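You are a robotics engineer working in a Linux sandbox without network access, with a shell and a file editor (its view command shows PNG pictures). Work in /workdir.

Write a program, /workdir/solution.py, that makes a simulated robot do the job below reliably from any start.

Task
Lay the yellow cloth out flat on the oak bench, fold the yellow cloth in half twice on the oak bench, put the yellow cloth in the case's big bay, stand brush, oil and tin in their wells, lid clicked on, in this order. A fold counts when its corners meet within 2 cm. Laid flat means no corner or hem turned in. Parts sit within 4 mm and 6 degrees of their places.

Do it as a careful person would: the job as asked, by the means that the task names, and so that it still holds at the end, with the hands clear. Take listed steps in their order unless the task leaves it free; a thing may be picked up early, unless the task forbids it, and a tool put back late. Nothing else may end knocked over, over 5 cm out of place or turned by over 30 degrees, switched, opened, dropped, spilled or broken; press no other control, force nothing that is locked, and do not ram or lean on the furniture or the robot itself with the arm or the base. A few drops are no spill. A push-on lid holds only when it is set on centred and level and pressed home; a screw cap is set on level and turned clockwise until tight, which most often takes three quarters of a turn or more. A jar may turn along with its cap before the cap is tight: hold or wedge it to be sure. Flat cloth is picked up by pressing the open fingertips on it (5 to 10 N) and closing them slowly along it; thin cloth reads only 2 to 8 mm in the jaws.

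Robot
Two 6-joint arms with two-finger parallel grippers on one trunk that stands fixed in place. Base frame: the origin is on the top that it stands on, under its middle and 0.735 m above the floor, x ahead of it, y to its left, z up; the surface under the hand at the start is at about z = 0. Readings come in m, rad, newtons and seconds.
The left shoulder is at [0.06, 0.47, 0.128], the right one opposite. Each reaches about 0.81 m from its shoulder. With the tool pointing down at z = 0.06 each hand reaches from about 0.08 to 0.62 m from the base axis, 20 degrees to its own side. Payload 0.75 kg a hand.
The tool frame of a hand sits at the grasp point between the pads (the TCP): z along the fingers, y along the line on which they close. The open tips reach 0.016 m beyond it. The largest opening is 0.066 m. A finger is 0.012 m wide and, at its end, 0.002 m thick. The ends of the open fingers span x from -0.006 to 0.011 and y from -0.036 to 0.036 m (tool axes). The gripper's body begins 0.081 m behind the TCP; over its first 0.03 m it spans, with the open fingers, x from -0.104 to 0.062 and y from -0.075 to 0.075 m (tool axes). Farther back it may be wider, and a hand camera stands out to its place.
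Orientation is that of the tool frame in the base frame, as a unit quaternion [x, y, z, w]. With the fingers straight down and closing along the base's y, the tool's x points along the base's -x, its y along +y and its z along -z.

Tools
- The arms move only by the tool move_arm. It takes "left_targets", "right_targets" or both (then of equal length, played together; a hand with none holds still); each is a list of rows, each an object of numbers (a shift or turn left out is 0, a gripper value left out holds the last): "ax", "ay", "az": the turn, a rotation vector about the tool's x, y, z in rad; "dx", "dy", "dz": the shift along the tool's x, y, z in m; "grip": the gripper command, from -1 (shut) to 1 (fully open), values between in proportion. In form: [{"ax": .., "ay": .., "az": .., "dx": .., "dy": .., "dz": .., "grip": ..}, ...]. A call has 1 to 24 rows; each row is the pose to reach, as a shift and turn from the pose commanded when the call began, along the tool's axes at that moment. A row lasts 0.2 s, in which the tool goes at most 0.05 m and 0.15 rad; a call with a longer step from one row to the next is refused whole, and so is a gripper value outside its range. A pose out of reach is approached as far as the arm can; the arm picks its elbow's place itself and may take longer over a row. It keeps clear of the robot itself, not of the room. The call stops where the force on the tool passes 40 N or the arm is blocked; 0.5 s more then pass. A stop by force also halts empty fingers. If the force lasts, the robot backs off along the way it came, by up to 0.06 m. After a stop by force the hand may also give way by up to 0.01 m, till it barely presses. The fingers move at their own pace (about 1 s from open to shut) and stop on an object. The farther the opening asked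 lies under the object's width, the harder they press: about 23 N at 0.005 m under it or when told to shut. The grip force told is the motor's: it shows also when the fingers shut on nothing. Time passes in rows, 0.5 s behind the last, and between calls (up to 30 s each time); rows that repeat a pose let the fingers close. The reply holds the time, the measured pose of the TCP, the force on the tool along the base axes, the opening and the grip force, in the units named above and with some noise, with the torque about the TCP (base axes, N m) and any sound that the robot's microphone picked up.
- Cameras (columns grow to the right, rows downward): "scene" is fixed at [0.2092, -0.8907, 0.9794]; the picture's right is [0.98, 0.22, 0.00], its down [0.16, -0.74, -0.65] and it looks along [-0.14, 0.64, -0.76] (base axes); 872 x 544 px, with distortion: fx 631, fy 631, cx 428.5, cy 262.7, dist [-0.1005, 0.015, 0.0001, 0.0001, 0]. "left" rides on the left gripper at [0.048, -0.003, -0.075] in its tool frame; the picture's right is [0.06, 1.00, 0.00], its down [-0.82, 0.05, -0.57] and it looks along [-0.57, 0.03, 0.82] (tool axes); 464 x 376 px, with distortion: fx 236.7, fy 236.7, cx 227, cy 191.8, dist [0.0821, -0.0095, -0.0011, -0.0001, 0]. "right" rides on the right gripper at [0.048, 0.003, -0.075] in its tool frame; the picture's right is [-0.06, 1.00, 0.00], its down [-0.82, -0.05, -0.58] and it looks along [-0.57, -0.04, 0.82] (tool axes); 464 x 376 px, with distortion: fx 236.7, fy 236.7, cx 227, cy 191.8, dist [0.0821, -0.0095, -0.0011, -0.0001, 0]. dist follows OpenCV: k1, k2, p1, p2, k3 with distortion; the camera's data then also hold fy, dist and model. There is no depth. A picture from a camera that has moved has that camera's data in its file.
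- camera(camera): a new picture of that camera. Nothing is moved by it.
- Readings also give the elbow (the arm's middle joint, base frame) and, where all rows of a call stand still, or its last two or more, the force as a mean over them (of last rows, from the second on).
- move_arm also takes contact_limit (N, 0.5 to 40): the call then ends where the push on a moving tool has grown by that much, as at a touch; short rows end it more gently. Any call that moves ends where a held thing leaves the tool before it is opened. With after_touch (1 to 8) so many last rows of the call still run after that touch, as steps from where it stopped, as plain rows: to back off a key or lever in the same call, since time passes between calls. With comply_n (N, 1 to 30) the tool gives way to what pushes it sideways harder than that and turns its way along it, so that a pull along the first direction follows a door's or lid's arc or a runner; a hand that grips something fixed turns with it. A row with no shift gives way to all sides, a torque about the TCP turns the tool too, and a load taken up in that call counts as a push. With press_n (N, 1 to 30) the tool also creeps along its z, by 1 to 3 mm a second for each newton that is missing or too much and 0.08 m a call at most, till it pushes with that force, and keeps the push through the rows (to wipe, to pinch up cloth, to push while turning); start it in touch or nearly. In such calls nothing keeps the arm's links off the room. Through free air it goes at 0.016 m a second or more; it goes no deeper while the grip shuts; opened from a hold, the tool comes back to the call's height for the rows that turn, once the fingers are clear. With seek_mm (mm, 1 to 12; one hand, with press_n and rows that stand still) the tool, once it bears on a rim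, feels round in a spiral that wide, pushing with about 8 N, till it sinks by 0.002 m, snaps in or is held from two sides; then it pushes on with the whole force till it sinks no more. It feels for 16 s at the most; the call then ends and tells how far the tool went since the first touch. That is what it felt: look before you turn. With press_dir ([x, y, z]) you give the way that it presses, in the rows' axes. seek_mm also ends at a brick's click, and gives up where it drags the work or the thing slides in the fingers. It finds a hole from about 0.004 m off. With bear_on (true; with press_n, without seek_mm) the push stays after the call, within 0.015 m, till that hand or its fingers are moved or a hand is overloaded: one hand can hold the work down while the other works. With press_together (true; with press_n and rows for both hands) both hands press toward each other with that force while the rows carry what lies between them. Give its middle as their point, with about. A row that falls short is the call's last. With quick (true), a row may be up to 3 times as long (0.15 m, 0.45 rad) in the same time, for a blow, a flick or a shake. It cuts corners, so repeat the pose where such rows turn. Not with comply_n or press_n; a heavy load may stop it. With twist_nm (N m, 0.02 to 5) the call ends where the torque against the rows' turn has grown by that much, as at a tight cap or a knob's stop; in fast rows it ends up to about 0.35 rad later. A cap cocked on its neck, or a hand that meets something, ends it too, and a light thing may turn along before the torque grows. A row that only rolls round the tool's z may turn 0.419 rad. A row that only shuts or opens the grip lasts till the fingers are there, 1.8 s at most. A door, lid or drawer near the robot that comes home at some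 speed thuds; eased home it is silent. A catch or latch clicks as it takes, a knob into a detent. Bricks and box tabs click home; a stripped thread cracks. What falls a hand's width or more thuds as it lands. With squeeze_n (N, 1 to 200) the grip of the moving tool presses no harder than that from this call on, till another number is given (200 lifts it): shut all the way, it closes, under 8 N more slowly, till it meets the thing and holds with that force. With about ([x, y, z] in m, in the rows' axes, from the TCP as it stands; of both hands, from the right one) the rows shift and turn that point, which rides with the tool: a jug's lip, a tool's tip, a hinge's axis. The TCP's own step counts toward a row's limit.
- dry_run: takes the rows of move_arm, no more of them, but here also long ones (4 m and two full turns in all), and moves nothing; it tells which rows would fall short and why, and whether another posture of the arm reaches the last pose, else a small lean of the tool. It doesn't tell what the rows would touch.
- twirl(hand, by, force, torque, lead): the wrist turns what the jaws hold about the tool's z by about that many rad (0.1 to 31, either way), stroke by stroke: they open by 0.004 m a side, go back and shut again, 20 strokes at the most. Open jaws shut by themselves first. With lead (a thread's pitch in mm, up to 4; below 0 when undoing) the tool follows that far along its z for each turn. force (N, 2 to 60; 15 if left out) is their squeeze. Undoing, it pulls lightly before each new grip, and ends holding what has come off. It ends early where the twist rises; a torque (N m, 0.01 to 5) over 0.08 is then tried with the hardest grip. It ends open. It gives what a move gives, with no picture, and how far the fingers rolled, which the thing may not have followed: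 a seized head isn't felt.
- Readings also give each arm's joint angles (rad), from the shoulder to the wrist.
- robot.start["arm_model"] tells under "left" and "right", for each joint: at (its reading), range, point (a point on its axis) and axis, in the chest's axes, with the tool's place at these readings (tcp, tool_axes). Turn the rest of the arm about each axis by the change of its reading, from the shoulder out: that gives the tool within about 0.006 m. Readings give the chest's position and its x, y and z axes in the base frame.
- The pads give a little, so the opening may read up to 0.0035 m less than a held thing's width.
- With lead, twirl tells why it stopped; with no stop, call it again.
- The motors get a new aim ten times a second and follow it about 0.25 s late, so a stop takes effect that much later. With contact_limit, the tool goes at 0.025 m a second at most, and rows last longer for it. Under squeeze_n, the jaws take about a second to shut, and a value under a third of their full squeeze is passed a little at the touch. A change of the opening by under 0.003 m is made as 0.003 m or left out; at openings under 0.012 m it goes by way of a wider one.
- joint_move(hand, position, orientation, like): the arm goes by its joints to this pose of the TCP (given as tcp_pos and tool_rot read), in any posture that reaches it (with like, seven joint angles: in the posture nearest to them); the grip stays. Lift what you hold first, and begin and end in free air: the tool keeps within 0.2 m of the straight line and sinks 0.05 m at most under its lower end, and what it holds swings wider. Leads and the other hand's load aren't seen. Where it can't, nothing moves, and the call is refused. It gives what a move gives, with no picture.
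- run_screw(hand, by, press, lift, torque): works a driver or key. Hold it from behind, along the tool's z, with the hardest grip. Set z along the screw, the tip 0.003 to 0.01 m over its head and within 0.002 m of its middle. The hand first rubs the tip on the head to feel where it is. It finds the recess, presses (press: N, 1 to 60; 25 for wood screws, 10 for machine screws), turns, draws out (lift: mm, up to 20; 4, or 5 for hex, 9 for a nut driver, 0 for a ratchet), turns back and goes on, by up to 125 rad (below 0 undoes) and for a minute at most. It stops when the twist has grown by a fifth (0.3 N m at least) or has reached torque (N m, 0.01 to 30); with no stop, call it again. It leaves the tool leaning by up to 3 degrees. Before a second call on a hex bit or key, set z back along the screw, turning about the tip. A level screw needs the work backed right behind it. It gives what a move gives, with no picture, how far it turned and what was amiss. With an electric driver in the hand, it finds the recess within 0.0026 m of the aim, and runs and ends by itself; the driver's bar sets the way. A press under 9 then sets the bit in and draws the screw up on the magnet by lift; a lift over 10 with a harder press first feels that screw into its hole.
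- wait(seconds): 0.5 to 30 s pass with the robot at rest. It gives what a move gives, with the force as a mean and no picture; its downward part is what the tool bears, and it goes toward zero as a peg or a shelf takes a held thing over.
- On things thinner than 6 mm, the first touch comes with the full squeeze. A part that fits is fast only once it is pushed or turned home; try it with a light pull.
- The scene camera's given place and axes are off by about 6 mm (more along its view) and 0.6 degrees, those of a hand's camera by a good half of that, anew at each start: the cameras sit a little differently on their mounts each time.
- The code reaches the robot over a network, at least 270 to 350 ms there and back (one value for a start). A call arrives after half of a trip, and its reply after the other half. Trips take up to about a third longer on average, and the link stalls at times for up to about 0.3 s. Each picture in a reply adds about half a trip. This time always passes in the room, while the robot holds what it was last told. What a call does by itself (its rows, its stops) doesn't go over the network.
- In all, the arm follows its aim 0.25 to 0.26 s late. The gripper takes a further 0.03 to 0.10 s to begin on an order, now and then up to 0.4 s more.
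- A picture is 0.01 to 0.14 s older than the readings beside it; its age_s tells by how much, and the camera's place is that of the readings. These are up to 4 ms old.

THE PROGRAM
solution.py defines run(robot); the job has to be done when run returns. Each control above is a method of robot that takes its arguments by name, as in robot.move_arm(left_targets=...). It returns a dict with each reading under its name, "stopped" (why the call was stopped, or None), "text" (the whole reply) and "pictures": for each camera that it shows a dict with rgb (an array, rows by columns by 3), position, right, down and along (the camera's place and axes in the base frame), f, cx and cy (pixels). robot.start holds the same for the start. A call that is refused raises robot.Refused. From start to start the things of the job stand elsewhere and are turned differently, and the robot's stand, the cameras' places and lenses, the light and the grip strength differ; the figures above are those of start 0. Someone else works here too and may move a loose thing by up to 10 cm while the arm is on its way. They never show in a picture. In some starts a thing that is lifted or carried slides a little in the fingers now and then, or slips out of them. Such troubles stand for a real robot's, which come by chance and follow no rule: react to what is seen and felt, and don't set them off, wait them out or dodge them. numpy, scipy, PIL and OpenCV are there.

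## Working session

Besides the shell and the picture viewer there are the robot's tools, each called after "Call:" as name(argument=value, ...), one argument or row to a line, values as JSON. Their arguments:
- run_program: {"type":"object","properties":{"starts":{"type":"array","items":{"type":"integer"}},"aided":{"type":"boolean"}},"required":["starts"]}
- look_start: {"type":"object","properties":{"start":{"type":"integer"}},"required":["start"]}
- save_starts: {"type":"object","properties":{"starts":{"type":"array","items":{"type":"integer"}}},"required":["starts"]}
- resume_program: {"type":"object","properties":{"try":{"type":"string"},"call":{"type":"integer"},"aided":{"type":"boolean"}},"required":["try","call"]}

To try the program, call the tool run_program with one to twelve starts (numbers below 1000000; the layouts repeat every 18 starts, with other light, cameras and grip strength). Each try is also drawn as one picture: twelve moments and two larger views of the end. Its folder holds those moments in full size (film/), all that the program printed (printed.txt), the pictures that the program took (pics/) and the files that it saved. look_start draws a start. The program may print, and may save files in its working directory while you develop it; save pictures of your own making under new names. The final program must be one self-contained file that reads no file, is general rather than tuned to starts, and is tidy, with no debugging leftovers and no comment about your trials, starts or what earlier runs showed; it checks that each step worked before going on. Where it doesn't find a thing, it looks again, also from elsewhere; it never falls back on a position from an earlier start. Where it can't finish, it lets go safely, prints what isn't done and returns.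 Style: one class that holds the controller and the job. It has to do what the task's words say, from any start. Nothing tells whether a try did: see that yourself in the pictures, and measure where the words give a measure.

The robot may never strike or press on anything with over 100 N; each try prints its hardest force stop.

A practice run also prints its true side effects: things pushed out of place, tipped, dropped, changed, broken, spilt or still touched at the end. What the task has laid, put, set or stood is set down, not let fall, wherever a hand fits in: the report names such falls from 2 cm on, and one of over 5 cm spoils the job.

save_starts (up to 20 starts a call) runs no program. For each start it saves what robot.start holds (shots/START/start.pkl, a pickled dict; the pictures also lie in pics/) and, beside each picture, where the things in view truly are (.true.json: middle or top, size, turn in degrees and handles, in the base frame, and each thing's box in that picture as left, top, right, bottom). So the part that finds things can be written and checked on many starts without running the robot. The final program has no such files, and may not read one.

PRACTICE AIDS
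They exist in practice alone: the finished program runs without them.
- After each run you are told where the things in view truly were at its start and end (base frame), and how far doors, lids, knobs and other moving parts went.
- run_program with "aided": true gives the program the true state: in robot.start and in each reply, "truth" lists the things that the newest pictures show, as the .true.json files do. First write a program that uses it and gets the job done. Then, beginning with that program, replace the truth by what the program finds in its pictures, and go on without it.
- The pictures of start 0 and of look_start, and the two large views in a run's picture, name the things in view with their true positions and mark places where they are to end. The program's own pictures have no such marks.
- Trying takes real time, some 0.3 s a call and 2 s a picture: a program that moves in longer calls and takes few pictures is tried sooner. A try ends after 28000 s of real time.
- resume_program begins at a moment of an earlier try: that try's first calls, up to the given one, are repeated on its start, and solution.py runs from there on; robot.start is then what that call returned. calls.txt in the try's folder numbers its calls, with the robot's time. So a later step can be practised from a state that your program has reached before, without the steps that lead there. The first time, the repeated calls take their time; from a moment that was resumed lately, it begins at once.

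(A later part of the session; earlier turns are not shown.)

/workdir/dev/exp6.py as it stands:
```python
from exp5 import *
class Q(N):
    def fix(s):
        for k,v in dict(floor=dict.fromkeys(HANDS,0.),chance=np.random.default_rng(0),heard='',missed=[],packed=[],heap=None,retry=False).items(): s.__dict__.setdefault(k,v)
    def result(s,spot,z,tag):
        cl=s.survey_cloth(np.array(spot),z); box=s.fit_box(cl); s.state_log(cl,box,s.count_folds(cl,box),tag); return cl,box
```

```bash
cd /workdir/dev; cat parts/20_calib*; cat parts/90_work*; cat hooks.py; cat exp11.py; cat ed.py
```

```text
    # ------------------------------------------------------------------ pictures

    def look(self, camera):
        """A new view: the picture, its colours against those of the bench, and the camera's true pose."""
        picture = self.call("camera", camera=camera)["pictures"][camera]
        return self.make_view(camera, picture)

    def make_view(self, camera, picture):
        axes = np.column_stack([picture["right"], picture["down"], picture["along"]])
        view = SimpleNamespace(
            camera=camera, rgb=np.asarray(picture["rgb"]), dist=np.array(picture.get("dist", np.zeros(5)), float),
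            lens=np.array([[picture["f"], 0, picture["cx"]], [0, picture.get("fy", picture["f"]), picture["cy"]],
                           [0, 0, 1]], float),
            given=(np.array(picture["position"], float), turn(turn_of(axes))))
        if camera in HANDS:
            offset, mount = self.arms[camera].mount
            rotation = view.given[1] @ mount.T
            view.angles = self.inverse(camera, view.given[0] - rotation @ offset, rotation)
            view.opening = self.opening(camera)
        self.locate(view, self.errors[camera])
        self.colour(view)
        return view

    def locate(self, view, errors):
        """Set a view's camera pose for these calibration errors."""
        if view.camera in HANDS:
            offset, mount = self.arms[view.camera].mount
            view.tool = position, rotation = self.true_tool(view.camera, view.angles, errors)
            view.pos = position + rotation @ (offset + errors[12:15])
            view.rot = rotation @ turn(errors[9:12]) @ mount
        else:
            view.pos, view.rot = view.given[0] + errors[3:], turn(errors[:3]) @ view.given[1]

    def colour(self, view):
        """Add maps of brightness, redness and yellowness relative to the bench's wood, and of the robot."""
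        smooth = cv2.GaussianBlur(view.rgb.astype(np.float32), (0, 0), 0.7)
        red, green, blue = np.moveaxis(np.log(smooth + 6), -1, 0)
        fingers = self.finger_mask(view) if view.camera in HANDS else np.zeros(red.shape, np.uint8)
        view.fingers, view.tones = fingers, {}
        bench = project(view, grid((0.0, 0.55), (-0.5, 0.55), 0.005, 0.0).reshape(-1, 3))
        bench = bench[in_picture(view, bench) & (sample(fingers, bench) == 0)]
        tones = np.c_[sample(red - green, bench), sample(green - blue, bench), sample(green, bench)]
        if view.camera not in self.wood:
            self.wood[view.camera] = np.median(tones[(tones[:, 0] > 0.15) & (tones[:, 1] < 0.75)], axis=0)
        wood = self.wood[view.camera].copy()
        tones = tones[(np.abs(tones[:, :2] - wood[:2]) < [0.08, 0.12]).all(1)]
        if len(tones) > 50:
            wood[2] = np.median(tones[:, 2])
        view.light = smooth[..., 1] / np.exp(wood[2])
        view.redness, view.yellowness = red - green - wood[0], green - blue - wood[1]
        view.case_red = ((view.redness - view.yellowness > 0.3) & (view.redness > 0.06)).astype(np.uint8)
        grey = (view.light < 0.75) & (view.redness < -0.1) & (view.yellowness < -0.12)
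        view.robot = cv2.dilate(cv2.morphologyEx(grey.astype(np.uint8), cv2.MORPH_OPEN, disc(1)), disc(2)) | fingers

    def finger_mask(self, view):
        """The part of a hand camera's picture that its own fingers cover."""
        mask = np.zeros(view.rgb.shape[:2], np.uint8)
        position, rotation = view.tool
        for side in (-1, 1):
            outline = np.array([[0.008, 0.045, -0.022], [0.008, 0.0255, -0.005], [0.008, 0.002, 0.016],
                                [0.008, 0, 0.016], [-0.0019, 0, 0.016], [-0.0079, 0, -0.02], [-0.0135, 0, -0.054],
                                [-0.0135, 0.03, -0.054], [0.0, 0.06, -0.04]])
            outline[:, 1] = side * (outline[:, 1] + view.opening / 2)
            points = np.vstack([np.linspace(a, b, 4) for a, b in zip(outline, outline[1:])])
            cv2.fillPoly(mask, [np.round(project(view, position + points @ rotation.T)).astype(np.int32)], 1)
        if view.opening < 0.01:
            cv2.fillConvexPoly(mask, cv2.convexHull(cv2.findNonZero(mask)), 1)
        return cv2.dilate(mask, disc(3))

    # ------------------------------------------------------------------ calibration

    def from_case(self, points, case=None):
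        """Base-frame position of points given in the case's frame."""
        x, y, yaw = self.case if case is None else case
        return np.asarray(points) @ about_z(yaw).T + [x, y, 0.0]

    def case_edges(self, view):
        """Borders of the case's red parts as this view sees them, in the case's frame."""
        eye = (view.pos - at(self.case, 0.0)) @ about_z(self.case[2])
        long, wide = CASE_HALF
        inner_long, inner_wide = long - CASE_WALL, wide - CASE_WALL
        edges = []
        for side in (1, -1):
            z = 0.0 if side * eye[0] > long else CASE_RIM
            edges.append(edge_line([side * long, -0.1, z], [side * long, 0.1, z], [side, 0, 0], 20))
            z = 0.0 if side * eye[1] > wide else CASE_RIM
            edges.append(edge_line([-0.145, side * wide, z], [0.145, side * wide, z], [0, side, 0], 28))
            z = (CASE_FLOOR if side > 0 else CASE_BLOCK) if side * eye[0] < inner_long else CASE_RIM
            edges.append(edge_line([side * inner_long, -0.085, z], [side * inner_long, 0.085, z], [-side, 0, 0], 16))
            for start, end, floor, count in ((-0.03, 0.13, CASE_FLOOR, 16), (-0.14, -0.08, CASE_BLOCK, 6)):
                z = floor if side * eye[1] < inner_wide else CASE_RIM
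                edges.append(edge_line([start, side * inner_wide, z], [end, side * inner_wide, z], [0, -side, 0], count))
        edges += [edge_ring(np.array([x, y, CASE_BLOCK]), radius, 24) for x, y, radius in WELLS.values()]
        return np.concatenate(edges, axis=1)

    def sight_case(self, view, reach):
        """Match the case's edges in a view."""
        def gate(spots, across):
            clear = sample(view.robot, spots) < 0.3
            if reach > 4:
                inside = np.maximum.reduce([sample(view.case_red, spots - k * across) for k in (2, 4, 7)])
                return clear & (inside > 0.5) & (sample(view.case_red, spots + 3 * across) < 0.5)
            return clear

        local = self.case_edges(view)
        edges = local @ about_z(self.case[2]).T
        edges[0] = self.from_case(local[0])
        found, pixels, normals = find_edges(view, edges, view.light, reach, 0.05, gate)
        return SimpleNamespace(view=view, thing="case", points=local[0][found], pixels=pixels[found],
                               normals=normals[found])

    def sight_fingers(self, view, reach):
        """Match the outline of the open fingertips, which ties the camera to the gripper."""
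        edges = []
        for side in (-1, 1):
            y = side * view.opening / 2
            edges += [edge_line([0.006, y, 0.016], [0.0001, y, 0.016], [0, -side, 0], 6),
                      edge_line([-0.0025, y, 0.0124], [-0.0079, y, -0.02], [0, -side, 0], 10),
                      edge_line([0.008, y + side * 0.0055, 0.01285], [0.008, y + side * 0.0255, -0.005], [0, 0, 1], 8)]
        local = np.concatenate(edges, axis=1)
        position, rotation = view.tool
        edges = local @ rotation.T
        edges[0] += position
        found, pixels, normals = find_edges(view, edges, np.minimum(view.light, 1.0), reach, 0.08)
        return SimpleNamespace(view=view, thing="fingers", points=local[0][found], pixels=pixels[found],
                               normals=normals[found])

    def misfit(self, sighting, case):
        """Pixel distances between the edges found in a sighting and those of the model."""
        if sighting.thing == "case":
            points = self.from_case(sighting.points, case)
        else:
            points = sighting.view.tool[0] + sighting.points @ sighting.view.tool[1].T
        return ((project(sighting.view, points) - sighting.pixels) * sighting.normals).sum(1)

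    def adjust(self, sightings, tolerance=1.0, rounds=8):
        """Fit the errors of arms and cameras, and the place of the case, to these sightings of it and of the fingers."""
        cameras = [camera for camera in self.errors if any(s.view.camera == camera for s in sightings)]
        start = [self.case] + [self.errors[camera] for camera in cameras]
        spread = np.concatenate([[0.05, 0.05, 0.2]] + [ARM_SPREAD if camera in HANDS else SCENE_SPREAD for camera in cameras])
        expected = np.concatenate([self.case] + [0 * self.errors[camera] for camera in cameras])
        cuts = np.cumsum([len(part) for part in start])[:-1]

        def unpack(values):
            case, *errors = np.split(values, cuts)
            return case, dict(zip(cameras, errors))

        def residuals(values):
            case, errors = unpack(values)
            parts = [2.0 * (values - expected) / spread]
            for sighting in sightings:
                self.locate(sighting.view, errors[sighting.view.camera])
                off = self.misfit(sighting, case) / tolerance
                parts.append(np.sign(off) * np.sqrt(np.log1p(off**2)))
            return np.concatenate(parts)

        self.case, errors = unpack(least_squares(residuals, np.concatenate(start), x_scale=spread, max_nfev=rounds).x)
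        self.errors.update(errors)
        for sighting in sightings:
            self.locate(sighting.view, self.errors[sighting.view.camera])

    def match_case(self, view, reaches):
        """Find the case's edges in a view whose pose is still rough, by a fit of that camera alone."""
        guess = (view.pos, view.rot)
        best = None
        tilts = [(0, 0)] + [(a, b) for a in (-0.07, 0, 0.07) for b in (-0.07, 0, 0.07) if (a or b) and reaches[0] > 20]
        for tilt in tilts:
            change = np.r_[guess[1] @ [*tilt, 0.0], np.zeros(3)]

            def residuals(values, sighting=None, weight=1.0):
                view.pos, view.rot = guess[0] + values[3:], turn(values[:3]) @ guess[1]
                if sighting:
                    return np.r_[self.misfit(sighting, self.case), weight * values / np.repeat([0.06, 0.02], 3)]

            for reach in reaches:
                residuals(change)
                sighting = self.sight_case(view, reach)
                fit = least_squares(residuals, change, loss="cauchy", f_scale=max(0.5, reach / 6), x_scale=0.01,
                                    args=(sighting, reach / 4), max_nfev=12)
                change = fit.x
            good = np.abs(fit.fun[:-6]) < 1.2
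            if best is None or good.sum() > len(best.points):
                best = sighting
                best.points, best.pixels, best.normals = sighting.points[good], sighting.pixels[good], sighting.normals[good]
        view.pos, view.rot = guess
        return best

    def spot_case(self, view):
        """Rough pose of the case from the red that a view shows, or None."""
        step = 0.004
        points = grid((-0.3, 0.8), (-0.75, 0.8), step, CASE_BLOCK)
        pixels = project(view, points)
        red = sample(view.case_red, pixels)
        seen = in_picture(view, pixels) & (sample(view.robot, pixels) < 0.5)
        evidence = (seen * (red - 0.15)).astype(np.float32)
        offsets = grid((-0.22, 0.221), (-0.22, 0.221), step, 0.0)
        best = (0.0, None)
        for yaw in np.radians(np.arange(0, 360, 4)):
            local = offsets @ about_z(yaw)
            border = np.max(np.abs(local[..., :2]) - CASE_HALF, axis=-1)
            pattern = np.where(np.abs(border + 0.002) < 0.009, 1.0, np.where(border < 0.03, -0.3, 0.0))
            for x, y, radius in WELLS.values():
                pattern[norm(local[..., :2] - [x, y]) < radius] = 1.0
            scores = cv2.matchTemplate(evidence, pattern.astype(np.float32), cv2.TM_CCORR)
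            ix, iy = np.unravel_index(scores.argmax(), scores.shape)
            if scores[ix, iy] > best[0]:
                best = (scores[ix, iy], np.r_[points[ix, iy, :2] + 0.22, wrap(yaw)])
        return best[1] if best[0] > 250 else None

    def aim(self, hand, tip, target, yaw):
        """Aim a hand's camera from `tip` at `target`, as near to this yaw as the joints allow."""
        tip = np.asarray(tip, float)
        for shift in (0.0, 0.3, -0.3, 0.6, -0.6):
            rotation = hand_viewing(tip, target, yaw + shift)
            if self.slack(hand, tip, rotation) > 0.05:
                return not self.travel(hand, tip, rotation, OPEN, height=0.1)
        return False

    def calibrate_on(self, hand, stations):
        """Look at the case from these (tip, target, yaw) and refit the calibration after each view."""
        used = 0
        for tip, target, yaw in stations:
            if not self.aim(hand, tip, target, yaw):
                continue
            self.call("wait", seconds=0.5)
            view = self.look(hand)
            if not used:
                for reach in (14, 8, 3):
                    fingers = self.sight_fingers(view, reach)
                    self.adjust([fingers], tolerance=reach / 3)
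                self.sightings.append(fingers)
                self.colour(view)
            sighting = self.match_case(view, (30, 15, 8, 4, 3) if used < 2 else (15, 8, 4, 3))
            if len(sighting.points) > 60:
                used += 1
                self.sightings += [sighting, self.sight_fingers(view, 3)]
                self.adjust(self.sightings, tolerance=6.0, rounds=4)
                self.adjust(self.sightings, rounds=5)
        if used < 3:
            raise Unfinished(f"the {hand} arm could not be calibrated on the case")

    def calibrate(self):
        for hand in HANDS:
            self.sync(hand)
        self.park(*HANDS)
        view = self.look("scene")
        self.case = self.spot_case(view)
        if self.case is None:
            raise Unfinished("the case was not found")
        self.sightings.append(self.match_case(view, (12, 8, 4, 3)))
        self.adjust(self.sightings, tolerance=4.0)
        self.adjust(self.sightings)
        yaw = self.case[2]
        spot = self.from_case
        self.calibrate_on("right", [(spot([0.0, 0, 0.23]), spot([-0.02, 0, 0]), yaw),
                                    (spot([-0.11, 0, 0.10]), spot([-0.10, 0, 0]), yaw),
                                    (spot([-0.09, -0.02, 0.12]), spot([-0.09, 0.01, 0]), yaw + 1.5),
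                                    (spot([0.14, 0.0, 0.18]), spot([0.02, 0, 0]), yaw + 2.6),
                                    (spot([0.14, 0.15, 0.2]), spot([0.12, 0.12, 0]), yaw - 1.9),
                                    (spot([-0.05, 0.22, 0.16]), spot([-0.04, 0.18, 0]), yaw - 1.3)])
        self.park("right")
        self.calibrate_on("left", [(spot([0.0, 0.2, 0.2]), spot([0.0, 0.0, 0]), yaw - 1.57),
                                   (spot([-0.07, 0.18, 0.11]), spot([-0.04, 0.04, 0]), yaw - 0.9),
                                   (spot([0.14, 0.27, 0.16]), spot([0.0, 0.02, 0]), yaw - 2.3),
                                   (spot([0.05, 0.4, 0.25]), spot([0.02, 0.15, 0]), yaw - 1.4),
                                   (spot([-0.05, 0.44, 0.15]), spot([-0.02, 0.25, 0]), yaw - 1.4)])

    def park(self, *hands):
        """Take hands to their own ends of the bench, out of the other's way and of the scene camera's."""
        for hand in hands:
            yaw = -0.3 * (hand == "right")
            tip = at(SHOULDERS[hand] + 0.36 * along(yaw), 0.22)
            if norm(self.pose(hand)[0] - tip) > 0.02:
                self.travel(hand, tip, hand_down(yaw))


    # ------------------------------------------------------------------ the job

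    def clear_hands(self):
        """Set down whatever the hands still hold, and take them out of the way."""
        for hand in HANDS:
            tip, rotation = self.pose(hand)
            if self.reading[f"{hand}_grip_force"] > 5 and self.opening(hand) > 0.0005:
                self.go(hand, (at(tip, min(tip[2], 0.07)), rotation), step=0.01, contact_limit=15)
                self.descend(hand, 0.07)
                self.let_go(hand)
        self.park(*HANDS)

    def work(self):
        to_do = ["cloth", "brush", "oil", "tin", "lid"]
        try:
            self.cal()
            self.find(*THINGS)
            self.clear_bench()
            self.ck('cleared')
            self.pack_cloth()
            to_do.remove("cloth")
            self.ck('cloth')
            for name in to_do[:]:
                self.pack(name)
                to_do.remove(name)
        except (Unfinished, self.robot.Refused) as trouble:
            print(f"Stopped: {trouble}. Not packed: {', '.join(to_do)}.")
        self.clear_hands()


def run(robot):
    Job(robot).work()
import sys,time,pickle,copy,traceback,os; sys.path.insert(0,'/workdir/dev')
from job import *
import job as J
np.set_printoptions(precision=4, suppress=True, linewidth=170)
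class Dev(Job):
    """logging wrapper: log.txt, log.pkl (views), checkpoints ck_<call>.pkl"""
    def __init__(s,robot,resume=None):
        if resume:
            s.__dict__.update(pickle.load(open(resume,'rb'))); s.robot=robot
            if 'left_tcp_pos' in robot.start: s.reading=robot.start
        else:
            s.n=0; s.truth=robot.start.get('truth'); s.start0=robot.start; Job.__init__(s,robot)
        s.views=[]; s.t0=time.time(); s.f=open('log.txt','w',buffering=1); s.tag=''
    def say(s,*a): print(f"[{s.n} t={s.reading['clock']:.0f} rt={time.time()-s.t0:.0f}]",*a,file=s.f)
    def note(s,*a): s.say(*a)
    def call(s,control,**k):
        s.n+=1; r=Job.call(s,control,**k)
        if r.get('truth'): s.truth=r['truth']
        if control!='camera':
            ex=[l[:150] for l in r['text'].split('\n') if l and not l.startswith(('left_','right_','chest','clock','stops so far','left joints','right joints'))]
            if ex: s.say('   !',ex)
        return r
    def thing(s,name):
        for t in s.truth or []:
            if t['name'].endswith(name): return t
    def look(s,camera):
        v=Job.look(s,camera); cl=s.thing('cloth')
        e={k:x for k,x in v.__dict__.items() if k in('camera','dist','lens','given','angles','opening','pos','rot','tool')}
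        e.update(png=cv2.imencode('.png',v.rgb)[1],tag=s.tag or sys._getframe(1).f_code.co_name,truth=s.truth,n=s.n); s.views.append(e)
        s.say(f'  pic {len(s.views)-1} {camera} {e["tag"]}',(cl['own_corners'],cl['lies_open']) if cl else ''); s.tag=''
        return v
    def pic(s,camera,tag=''): s.tag=tag or '-'; return s.look(camera)
    def st(s,h,tag=''):
        r=s.reading; p=s.pose(h)[0]; s.say(tag,h,p,'off',((p-s.arms[h].goal[0])*1e3).round(1),'F',r[h+'_force'],'open',r[h+'_opening'],r[h+'_grip_force'])
    def cal(s):
        """cached calibration"""
        import hashlib
        key=hashlib.md5(np.round(s.start0['pictures']['scene']['position'],4).tobytes()+np.round(s.start0['left_tcp_pos'],2).tobytes()).hexdigest()[:8]
        f=f'/workdir/cache/{key}.pkl'
        if os.path.exists(f):
            s.__dict__.update(pickle.load(open(f,'rb')))
            for h in HANDS: s.sync(h)
            s.park(*HANDS)
        else:
            s.calibrate()
            s.say([(x.view.camera[0],len(x.points),round(float(np.sqrt(np.mean(s.misfit(x,s.case)**2))),1)) for x in s.sightings if x.thing=='case'])
            for x in s.sightings:
                for k in ('rgb','light','redness','yellowness','case_red','robot'): x.view.__dict__.pop(k,None)
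            pickle.dump({k:getattr(s,k) for k in ('errors','case','wood','sightings')},open(f,'wb'))
            s.park(*HANDS)
        s.say('case',s.case); [s.say(k,(v*1e3).round(0)) for k,v in s.errors.items()]
    def state(s):
        d={k:v for k,v in s.__dict__.items() if k not in('robot','views','f','t0')}
        return d
    def ck(s,tag=''):
        pickle.dump(s.state(),open(f'ck_{s.n}.pkl','wb')); s.say('CHECKPOINT',tag,s.n)
    def finish(s):
        d=s.state(); d['sightings']=[]
        pickle.dump(dict(views=s.views,state=d),open('log.pkl','wb')); s.say('END')
def launch(cls,robot,resume=None):
    s=cls(robot,resume)
    try: s.work()
    except Exception: traceback.print_exc(file=s.f); print(traceback.format_exc().strip().split("\n")[-1][:100])
    finally: s.finish()
class Off(Job):
    """offline replay of logged views"""
    def __init__(s,run):
        L=pickle.load(open(f'/workdir/runs/{run}/log.pkl','rb')); s.__dict__.update(L['state']); s.L=L['views']
    def note(s,*a): print(*a)
    def view(s,i,relocate=True):
        e=s.L[i]; v=SimpleNamespace(**e); v.rgb=cv2.imdecode(e['png'],1)
        if relocate: s.locate(v,s.errors[v.camera])
        s.colour(v); return v
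    def thing(s,name,i=None):
        for e in (s.L if i is None else [s.L[i]]):
            for t in e['truth'] or []:
                if t['name'].endswith(name): return t
from exp6 import *
class L(Q,P):
    tt=P.tt; until=1350; end=1480
    def survey_cloth(s,spot=None,folds=0):
        if not folds and s.reading['clock']>s.until or s.reading['clock']>s.end+40: raise Unfinished('time')
        return M.survey_cloth(s,spot,folds)
    def fetch(s,cl):
        s.say('FETCH',s.open_side); Job.fetch(s,cl)
    def lies_in_bay(s):
        r=Job.lies_in_bay(s); s.say('IN BAY',r); return r
    def pack(s,name):
        if s.reading['clock']>s.end: raise Unfinished('time')
        s.say('PACK',name); Job.pack(s,name)
    def lab(s):
        Job.work(s); s.look('scene'); s.things(); s.gaps('end')
def sub(p,pairs):
    p='/workdir/dev/parts/'+p; s=open(p).read()
    for a,b in pairs:
        assert s.count(a)==1,(p,a,s.count(a))
        s=s.replace(a,b)
    open(p,'w').write(s)
def between(p,start,end,new):
    p='/workdir/dev/parts/'+p; s=open(p).read(); i=s.index(start); j=s.index(end,i) if end else len(s)
    open(p,'w').write(s[:i]+new+s[j:])
H,MO,CA,SEE,DO,FO,TS,TD,WK='00_head.py','10_motion.py','20_calib.py','30_cloth_see.py','40_cloth_do.py','45_fold.py','50_things_see.py','60_things_do.py','90_work.py'
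```

```bash
cd /workdir/dev; sed -n 280,301p parts/00_head.py; sed -n 1,80p parts/10_motion.py; cat parts/30_cloth_see.py
```

```text
    closed = np.vstack([outline, outline[:1]])
    run = np.r_[0, np.cumsum(norm(np.diff(closed, axis=0)))]
    even = np.arange(0, run[-1], step)
    return np.c_[np.interp(even, run, closed[:, 0]), np.interp(even, run, closed[:, 1])]


def tip_angles(outline, reach):
    """Inner angle at each point of an anticlockwise outline, between the points `reach` steps before and after."""
    ahead, behind = np.roll(outline, -reach, 0) - outline, np.roll(outline, reach, 0) - outline
    return np.arctan2(cross(ahead, behind), (ahead * behind).sum(1)) % (2 * np.pi)


def cloth_tip(point, inward, layers=1, pointed=True, score=0.0, opening=0.042):
    """A place on the cloth's outline to pinch at, with the outer finger coming down `outside` beyond it."""
    return SimpleNamespace(point=point, inward=inward, layers=layers, pointed=pointed, score=score,
                           opening=opening, outside=0.01)


def cross(a, b):
    return a[..., 0] * b[..., 1] - a[..., 1] * b[..., 0]


class Job:
    """The controller and the job."""

    def __init__(self, robot):
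        self.robot = robot
        self.reading = robot.start
        self.arms = {hand: self.describe_arm(hand) for hand in HANDS}
        self.errors = {"left": np.zeros(15), "right": np.zeros(15), "scene": np.zeros(6)}
        self.sightings = []
        self.wood = {}
        self.case = None
        self.cloth = None
        self.feet = {}
        self.packed = []
        self.heap = None
        self.retry = False
        self.leeway = LEEWAYS[0]
        self.open_side = np.zeros(2)
        self.heard = ""
        self.missed = []
        self.chance = np.random.default_rng(0)
        self.last_round = SimpleNamespace(points=[], edge=False, area=0.0)
        self.floor = dict.fromkeys(HANDS, 0.0)

    # ------------------------------------------------------------------ kinematics

    def describe_arm(self, hand):
        """Link sizes, joint ranges, camera mount and command state of one arm."""
        model = self.robot.start["arm_model"][hand]
        points = np.array(model["point"])
        sense = np.sign(model["axis"][0][2])
        upper = points[3] - points[1]
        crank = np.arcsin(upper[:2] @ along(sense * model["at"][0]) / norm(upper)) - model["at"][1]
        zero = np.array([0, crank, -crank, 0, 0, 0])
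        position, rotation = self.read_tool(hand)
        picture = self.robot.start["pictures"][hand]
        camera_axes = np.column_stack([picture["right"], picture["down"], picture["along"]])
        return SimpleNamespace(
            shoulder=points[1] + self.robot.start["chest position"],
            links=(norm(upper), norm(points[5] - points[3]), norm(model["tcp"] - points[5])),
            signs=np.array([sense, 1, 1, sense, 1, sense]),
            zero=zero,
            limits=np.array(model["range"])[[0, 1, 3, 4, 5, 6]] + zero[:, None],
            mount=(rotation.T @ (picture["position"] - position), turn(turn_of(rotation.T @ camera_axes))),
            command=(position, rotation),
            drift=np.zeros(6),
            goal=None,
        )

    def read_tool(self, hand):
        rotation = Rotation.from_quat(self.reading[f"{hand}_tool_rot"]).as_matrix()
        return np.array(self.reading[f"{hand}_tcp_pos"]), rotation

    def forward(self, hand, angles):
        """TCP pose at these joint angles."""
        arm = self.arms[hand]
        waist = about_z(angles[0])
        upper, fore = waist @ about_y(angles[1]), waist @ about_y(angles[1] + angles[2])
        tool = fore @ about_z(angles[3]) @ about_y(angles[4]) @ about_z(angles[5])
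        return arm.shoulder + np.column_stack([upper[:, 2], fore[:, 2], tool[:, 2]]) @ arm.links, tool

    def inverse(self, hand, position, rotation):
        """Joint angles for a TCP pose, elbow up and wrist unflipped."""
        arm = self.arms[hand]
        upper, fore, tool = arm.links
        wrist = position - tool * rotation[:, 2] - arm.shoulder
        waist = heading(wrist)
        elbow = np.arccos(np.clip((wrist @ wrist - upper**2 - fore**2) / (2 * upper * fore), -1, 1))
        lift = np.arctan2(norm(wrist[:2]), wrist[2]) - np.arctan2(fore * np.sin(elbow), upper + fore * np.cos(elbow))
        rest = (about_z(waist) @ about_y(lift + elbow)).T @ rotation
        return np.array([waist, lift, elbow, np.arctan2(rest[1, 2], rest[0, 2]),
                         np.arccos(np.clip(rest[2, 2], -1, 1)), np.arctan2(rest[2, 1], -rest[2, 0])])

    def true_tool(self, hand, angles, errors):
        position, rotation = self.forward(hand, angles + errors[:6])
        return position + errors[6:9], rotation

    def pose(self, hand):
        """True pose of the fingertips."""
        position, rotation = self.true_tool(hand, self.inverse(hand, *self.read_tool(hand)), self.errors[hand])
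    # ------------------------------------------------------------------ seeing the cloth

    def map_cloth(self, views, z=0.003):
        """The cloth's outline from above, as these views show it, or None."""
        points = grid(*MAP_RANGE, 0.001, z)
        total, weights, close = (np.zeros(points.shape[:2], np.float32) for _ in range(3))
        for view in views:
            pixels = project(view, points)
            rays = view.pos - points
            steep = rays[..., 2] / norm(rays)
            seen = in_picture(view, pixels) & (sample(view.robot, pixels) < 0.5) & (rays @ view.rot[:, 2] < 0)
            weight = seen * steep**8 / rays[..., 2] ** 3
            total += weight * sample(view.yellowness - view.redness, pixels)
            weights += weight
            if view.camera in HANDS:
                close = np.maximum(close, seen * steep)
        yellow = total / (weights + 1e-9)
        count, labels = cv2.connectedComponents(cv2.morphologyEx((yellow > 0.34).astype(np.uint8), cv2.MORPH_OPEN, disc(1)))
        strong = np.bincount(labels[yellow > 0.55], minlength=count)
        strong[0] = 0
        if strong.max() < 3000:
            return None
        parts = np.isin(labels, np.flatnonzero((strong > 150) & (strong > 0.4 * np.bincount(labels.ravel()))))
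        joined = cv2.morphologyEx((parts | (labels == strong.argmax())).astype(np.uint8), cv2.MORPH_CLOSE, disc(3))
        border = max(cv2.findContours(joined, cv2.RETR_EXTERNAL, cv2.CHAIN_APPROX_NONE)[0], key=cv2.contourArea)
        mask = cv2.fillPoly(np.zeros_like(joined), [border], 1)
        outline = resample(gaussian_filter1d(map_points(border[:, 0, ::-1]), 1.2, axis=0, mode="wrap"))
        area = cross(outline, np.roll(outline, -1, 0)).sum() / 2
        rim = cv2.morphologyEx(mask, cv2.MORPH_GRADIENT, disc(8))
        return SimpleNamespace(outline=outline if area > 0 else outline[::-1], area=abs(area), mask=mask, views=views,
                               middle=map_points(np.argwhere(mask).mean(0)), unseen=rim & (close < 0.8))

    def look_down(self, hand, spot, height):
        """A view of a spot from above it; the other hand makes room."""
        tip = at(spot, height)
        toward = heading(spot - SHOULDERS[hand])
        choices = [(tip - at(back * along(toward), 0.0), toward + shift) for back in np.arange(0.0, 0.25, 0.03)
                   for shift in (0.0, 0.8, -0.8)]
        poses = [(point, hand_viewing(point, at(spot, 0.0), yaw)) for point, yaw in choices]
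        pose = next((pose for pose in poses if self.slack(hand, *pose) > 0.05 and room_gap(*pose) > 0.01), None)
        if pose is None:
            return None
        self.make_room(other(hand), pose)
        self.travel(hand, *pose, OPEN)
        return self.look(hand)

    def make_room(self, hand, pose):
        """Park this hand if it is near a pose that the other one is to take."""
        if hands_gap(self.pose(hand), pose) < 0.12 or norm(self.pose(hand)[0][:2] - pose[0][:2]) < 0.3:
            self.park(hand)

    def survey_cloth(self, spot=None, folds=0):
        """Map the cloth, looking down on it until all of its outline is seen; says whether it lies folded so often.

        At the last attempt, folds that are only roughly right will do.
        """
        views, z = [self.look("scene")], 0.003 + LAYER * folds
        cloth = self.map_cloth(views, z)
        spots = [cloth.middle] if spot is None and cloth else [] if spot is None else [spot]
        spots += [CLOTH_SPOT + [0.0, y] for y in (0.0, 0.2, -0.2)]
        for _ in range(6):
            hand = "left" if spots[0][1] > -0.03 else "right"
            view = self.look_down(hand, spots.pop(0), 0.27)
            views += [view] if view else []
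            cloth = self.map_cloth(views, z)
            if cloth:
                count, _, stats, middles = cv2.connectedComponentsWithStats(cloth.unseen)
                if count == 1 or stats[1:, 4].max() < 150:
                    break
                spots = [map_points(middles[1 + stats[1:, 4].argmax(), ::-1])]
            elif not spots:
                break
        if cloth is None:
            raise Unfinished("the cloth was not found")
        cloth.box = self.fit_box(cloth)
        cloth.folds = self.count_folds(cloth, cloth.box)
        self.state_log(cloth, cloth.box, cloth.folds, folds)
        self.cloth = cloth
        roughly = folds > 0 and cloth.box is not None and 0.075 < cloth.area * 2**folds < 0.135
        return cloth.folds == folds or (roughly and self.leeway == LEEWAYS[-1])

    def cloth_tips(self, cloth):
        """Tips of the outline: place, way inward, and how much each looks like a true corner."""
        outline = cloth.outline
        fine, middle, coarse = (tip_angles(outline, reach) for reach in (7, 15, 30))
        blend = fine + middle + 0.5 * coarse
        tips = []
        for k in np.flatnonzero((blend == minimum_filter1d(blend, 41, mode="wrap")) & (middle < 2.6)):
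            ahead, behind = (unit(outline[(k + step) % len(outline)] - outline[k]) for step in (28, -28))
            inward = heading(ahead) + coarse[k] / 2
            score = -2.0 * max(0, fine[k] - 1.8) - 1.5 * max(0, middle[k] - 1.75) - max(0, abs(coarse[k] - 1.55) - 0.25)
            tips.append(cloth_tip(outline[k], wrap(inward), pointed=middle[k] < 2.1, score=score))
        return tips

    def fit_box(self, cloth):
        """The outline as a four-sided figure: its corners, and how far the outline strays from it."""
        outline = cloth.outline
        corners = cv2.boxPoints(cv2.minAreaRect((outline * 1000).astype(np.float32))).astype(float) / 1000
        if cross(corners[1] - corners[0], corners[2] - corners[1]) < 0:
            corners = corners[::-1]
        marks = [int(norm(outline - corner).argmin()) for corner in corners]
        lines, bulge = [], 0.0
        for start, end in zip(marks, np.roll(marks, -1)):
            side = np.roll(outline, -start, 0)[:(end - start) % len(outline)]
            if len(side) < 40:
                return None
            line = cv2.fitLine(side[12:-12].astype(np.float32), cv2.DIST_L1, 0, 1e-4, 1e-4).ravel().astype(float)
            lines.append((line[2:], line[:2]))
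            bulge = max(bulge, np.abs(cross(line[:2], side[12:-12] - line[2:])).max())
        corners = np.array([p + d * cross(q - p, e) / (cross(d, e) + 1e-9)
                            for (p, d), (q, e) in zip(lines, lines[-1:] + lines[:-1])])
        return SimpleNamespace(corners=corners, tips=outline[marks], bulge=bulge,
                               sides=norm(np.roll(corners, -1, 0) - corners),
                               blunt=np.array([norm(outline - corner).min() for corner in corners]),
                               points=minimum_filter1d(tip_angles(outline, 10), 13, mode="wrap")[marks])

    def count_folds(self, cloth, box):
        """How often the cloth lies folded, going by its outline; None unless it is flat or neatly folded."""
        if box is None:
            return None
        short, long = sorted((box.sides[::2], box.sides[1::2]), key=sum)
        if short.min() > 0.29 and cloth.area > 0.089 and box.bulge < 0.012:
            return 0 if (box.blunt < np.where(box.points < 2.05, 0.028, 0.016)).all() else None
        if long.min() > 0.29 and 0.135 < short.min() and short.max() < 0.175 and box.bulge < 0.014:
            return 1
        if box.sides.min() > 0.13 and box.sides.max() < 0.185 and box.bulge < 0.02:
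            return 2
        return None

    def skew(self):
        """How far the twice folded cloth is out of square; under 1 its corners meet."""
        box = self.cloth.box
        return np.inf if box is None else max(np.abs(box.sides - 0.157).max() / 0.009, box.blunt.max() / 0.0105, box.bulge / 0.005)
```

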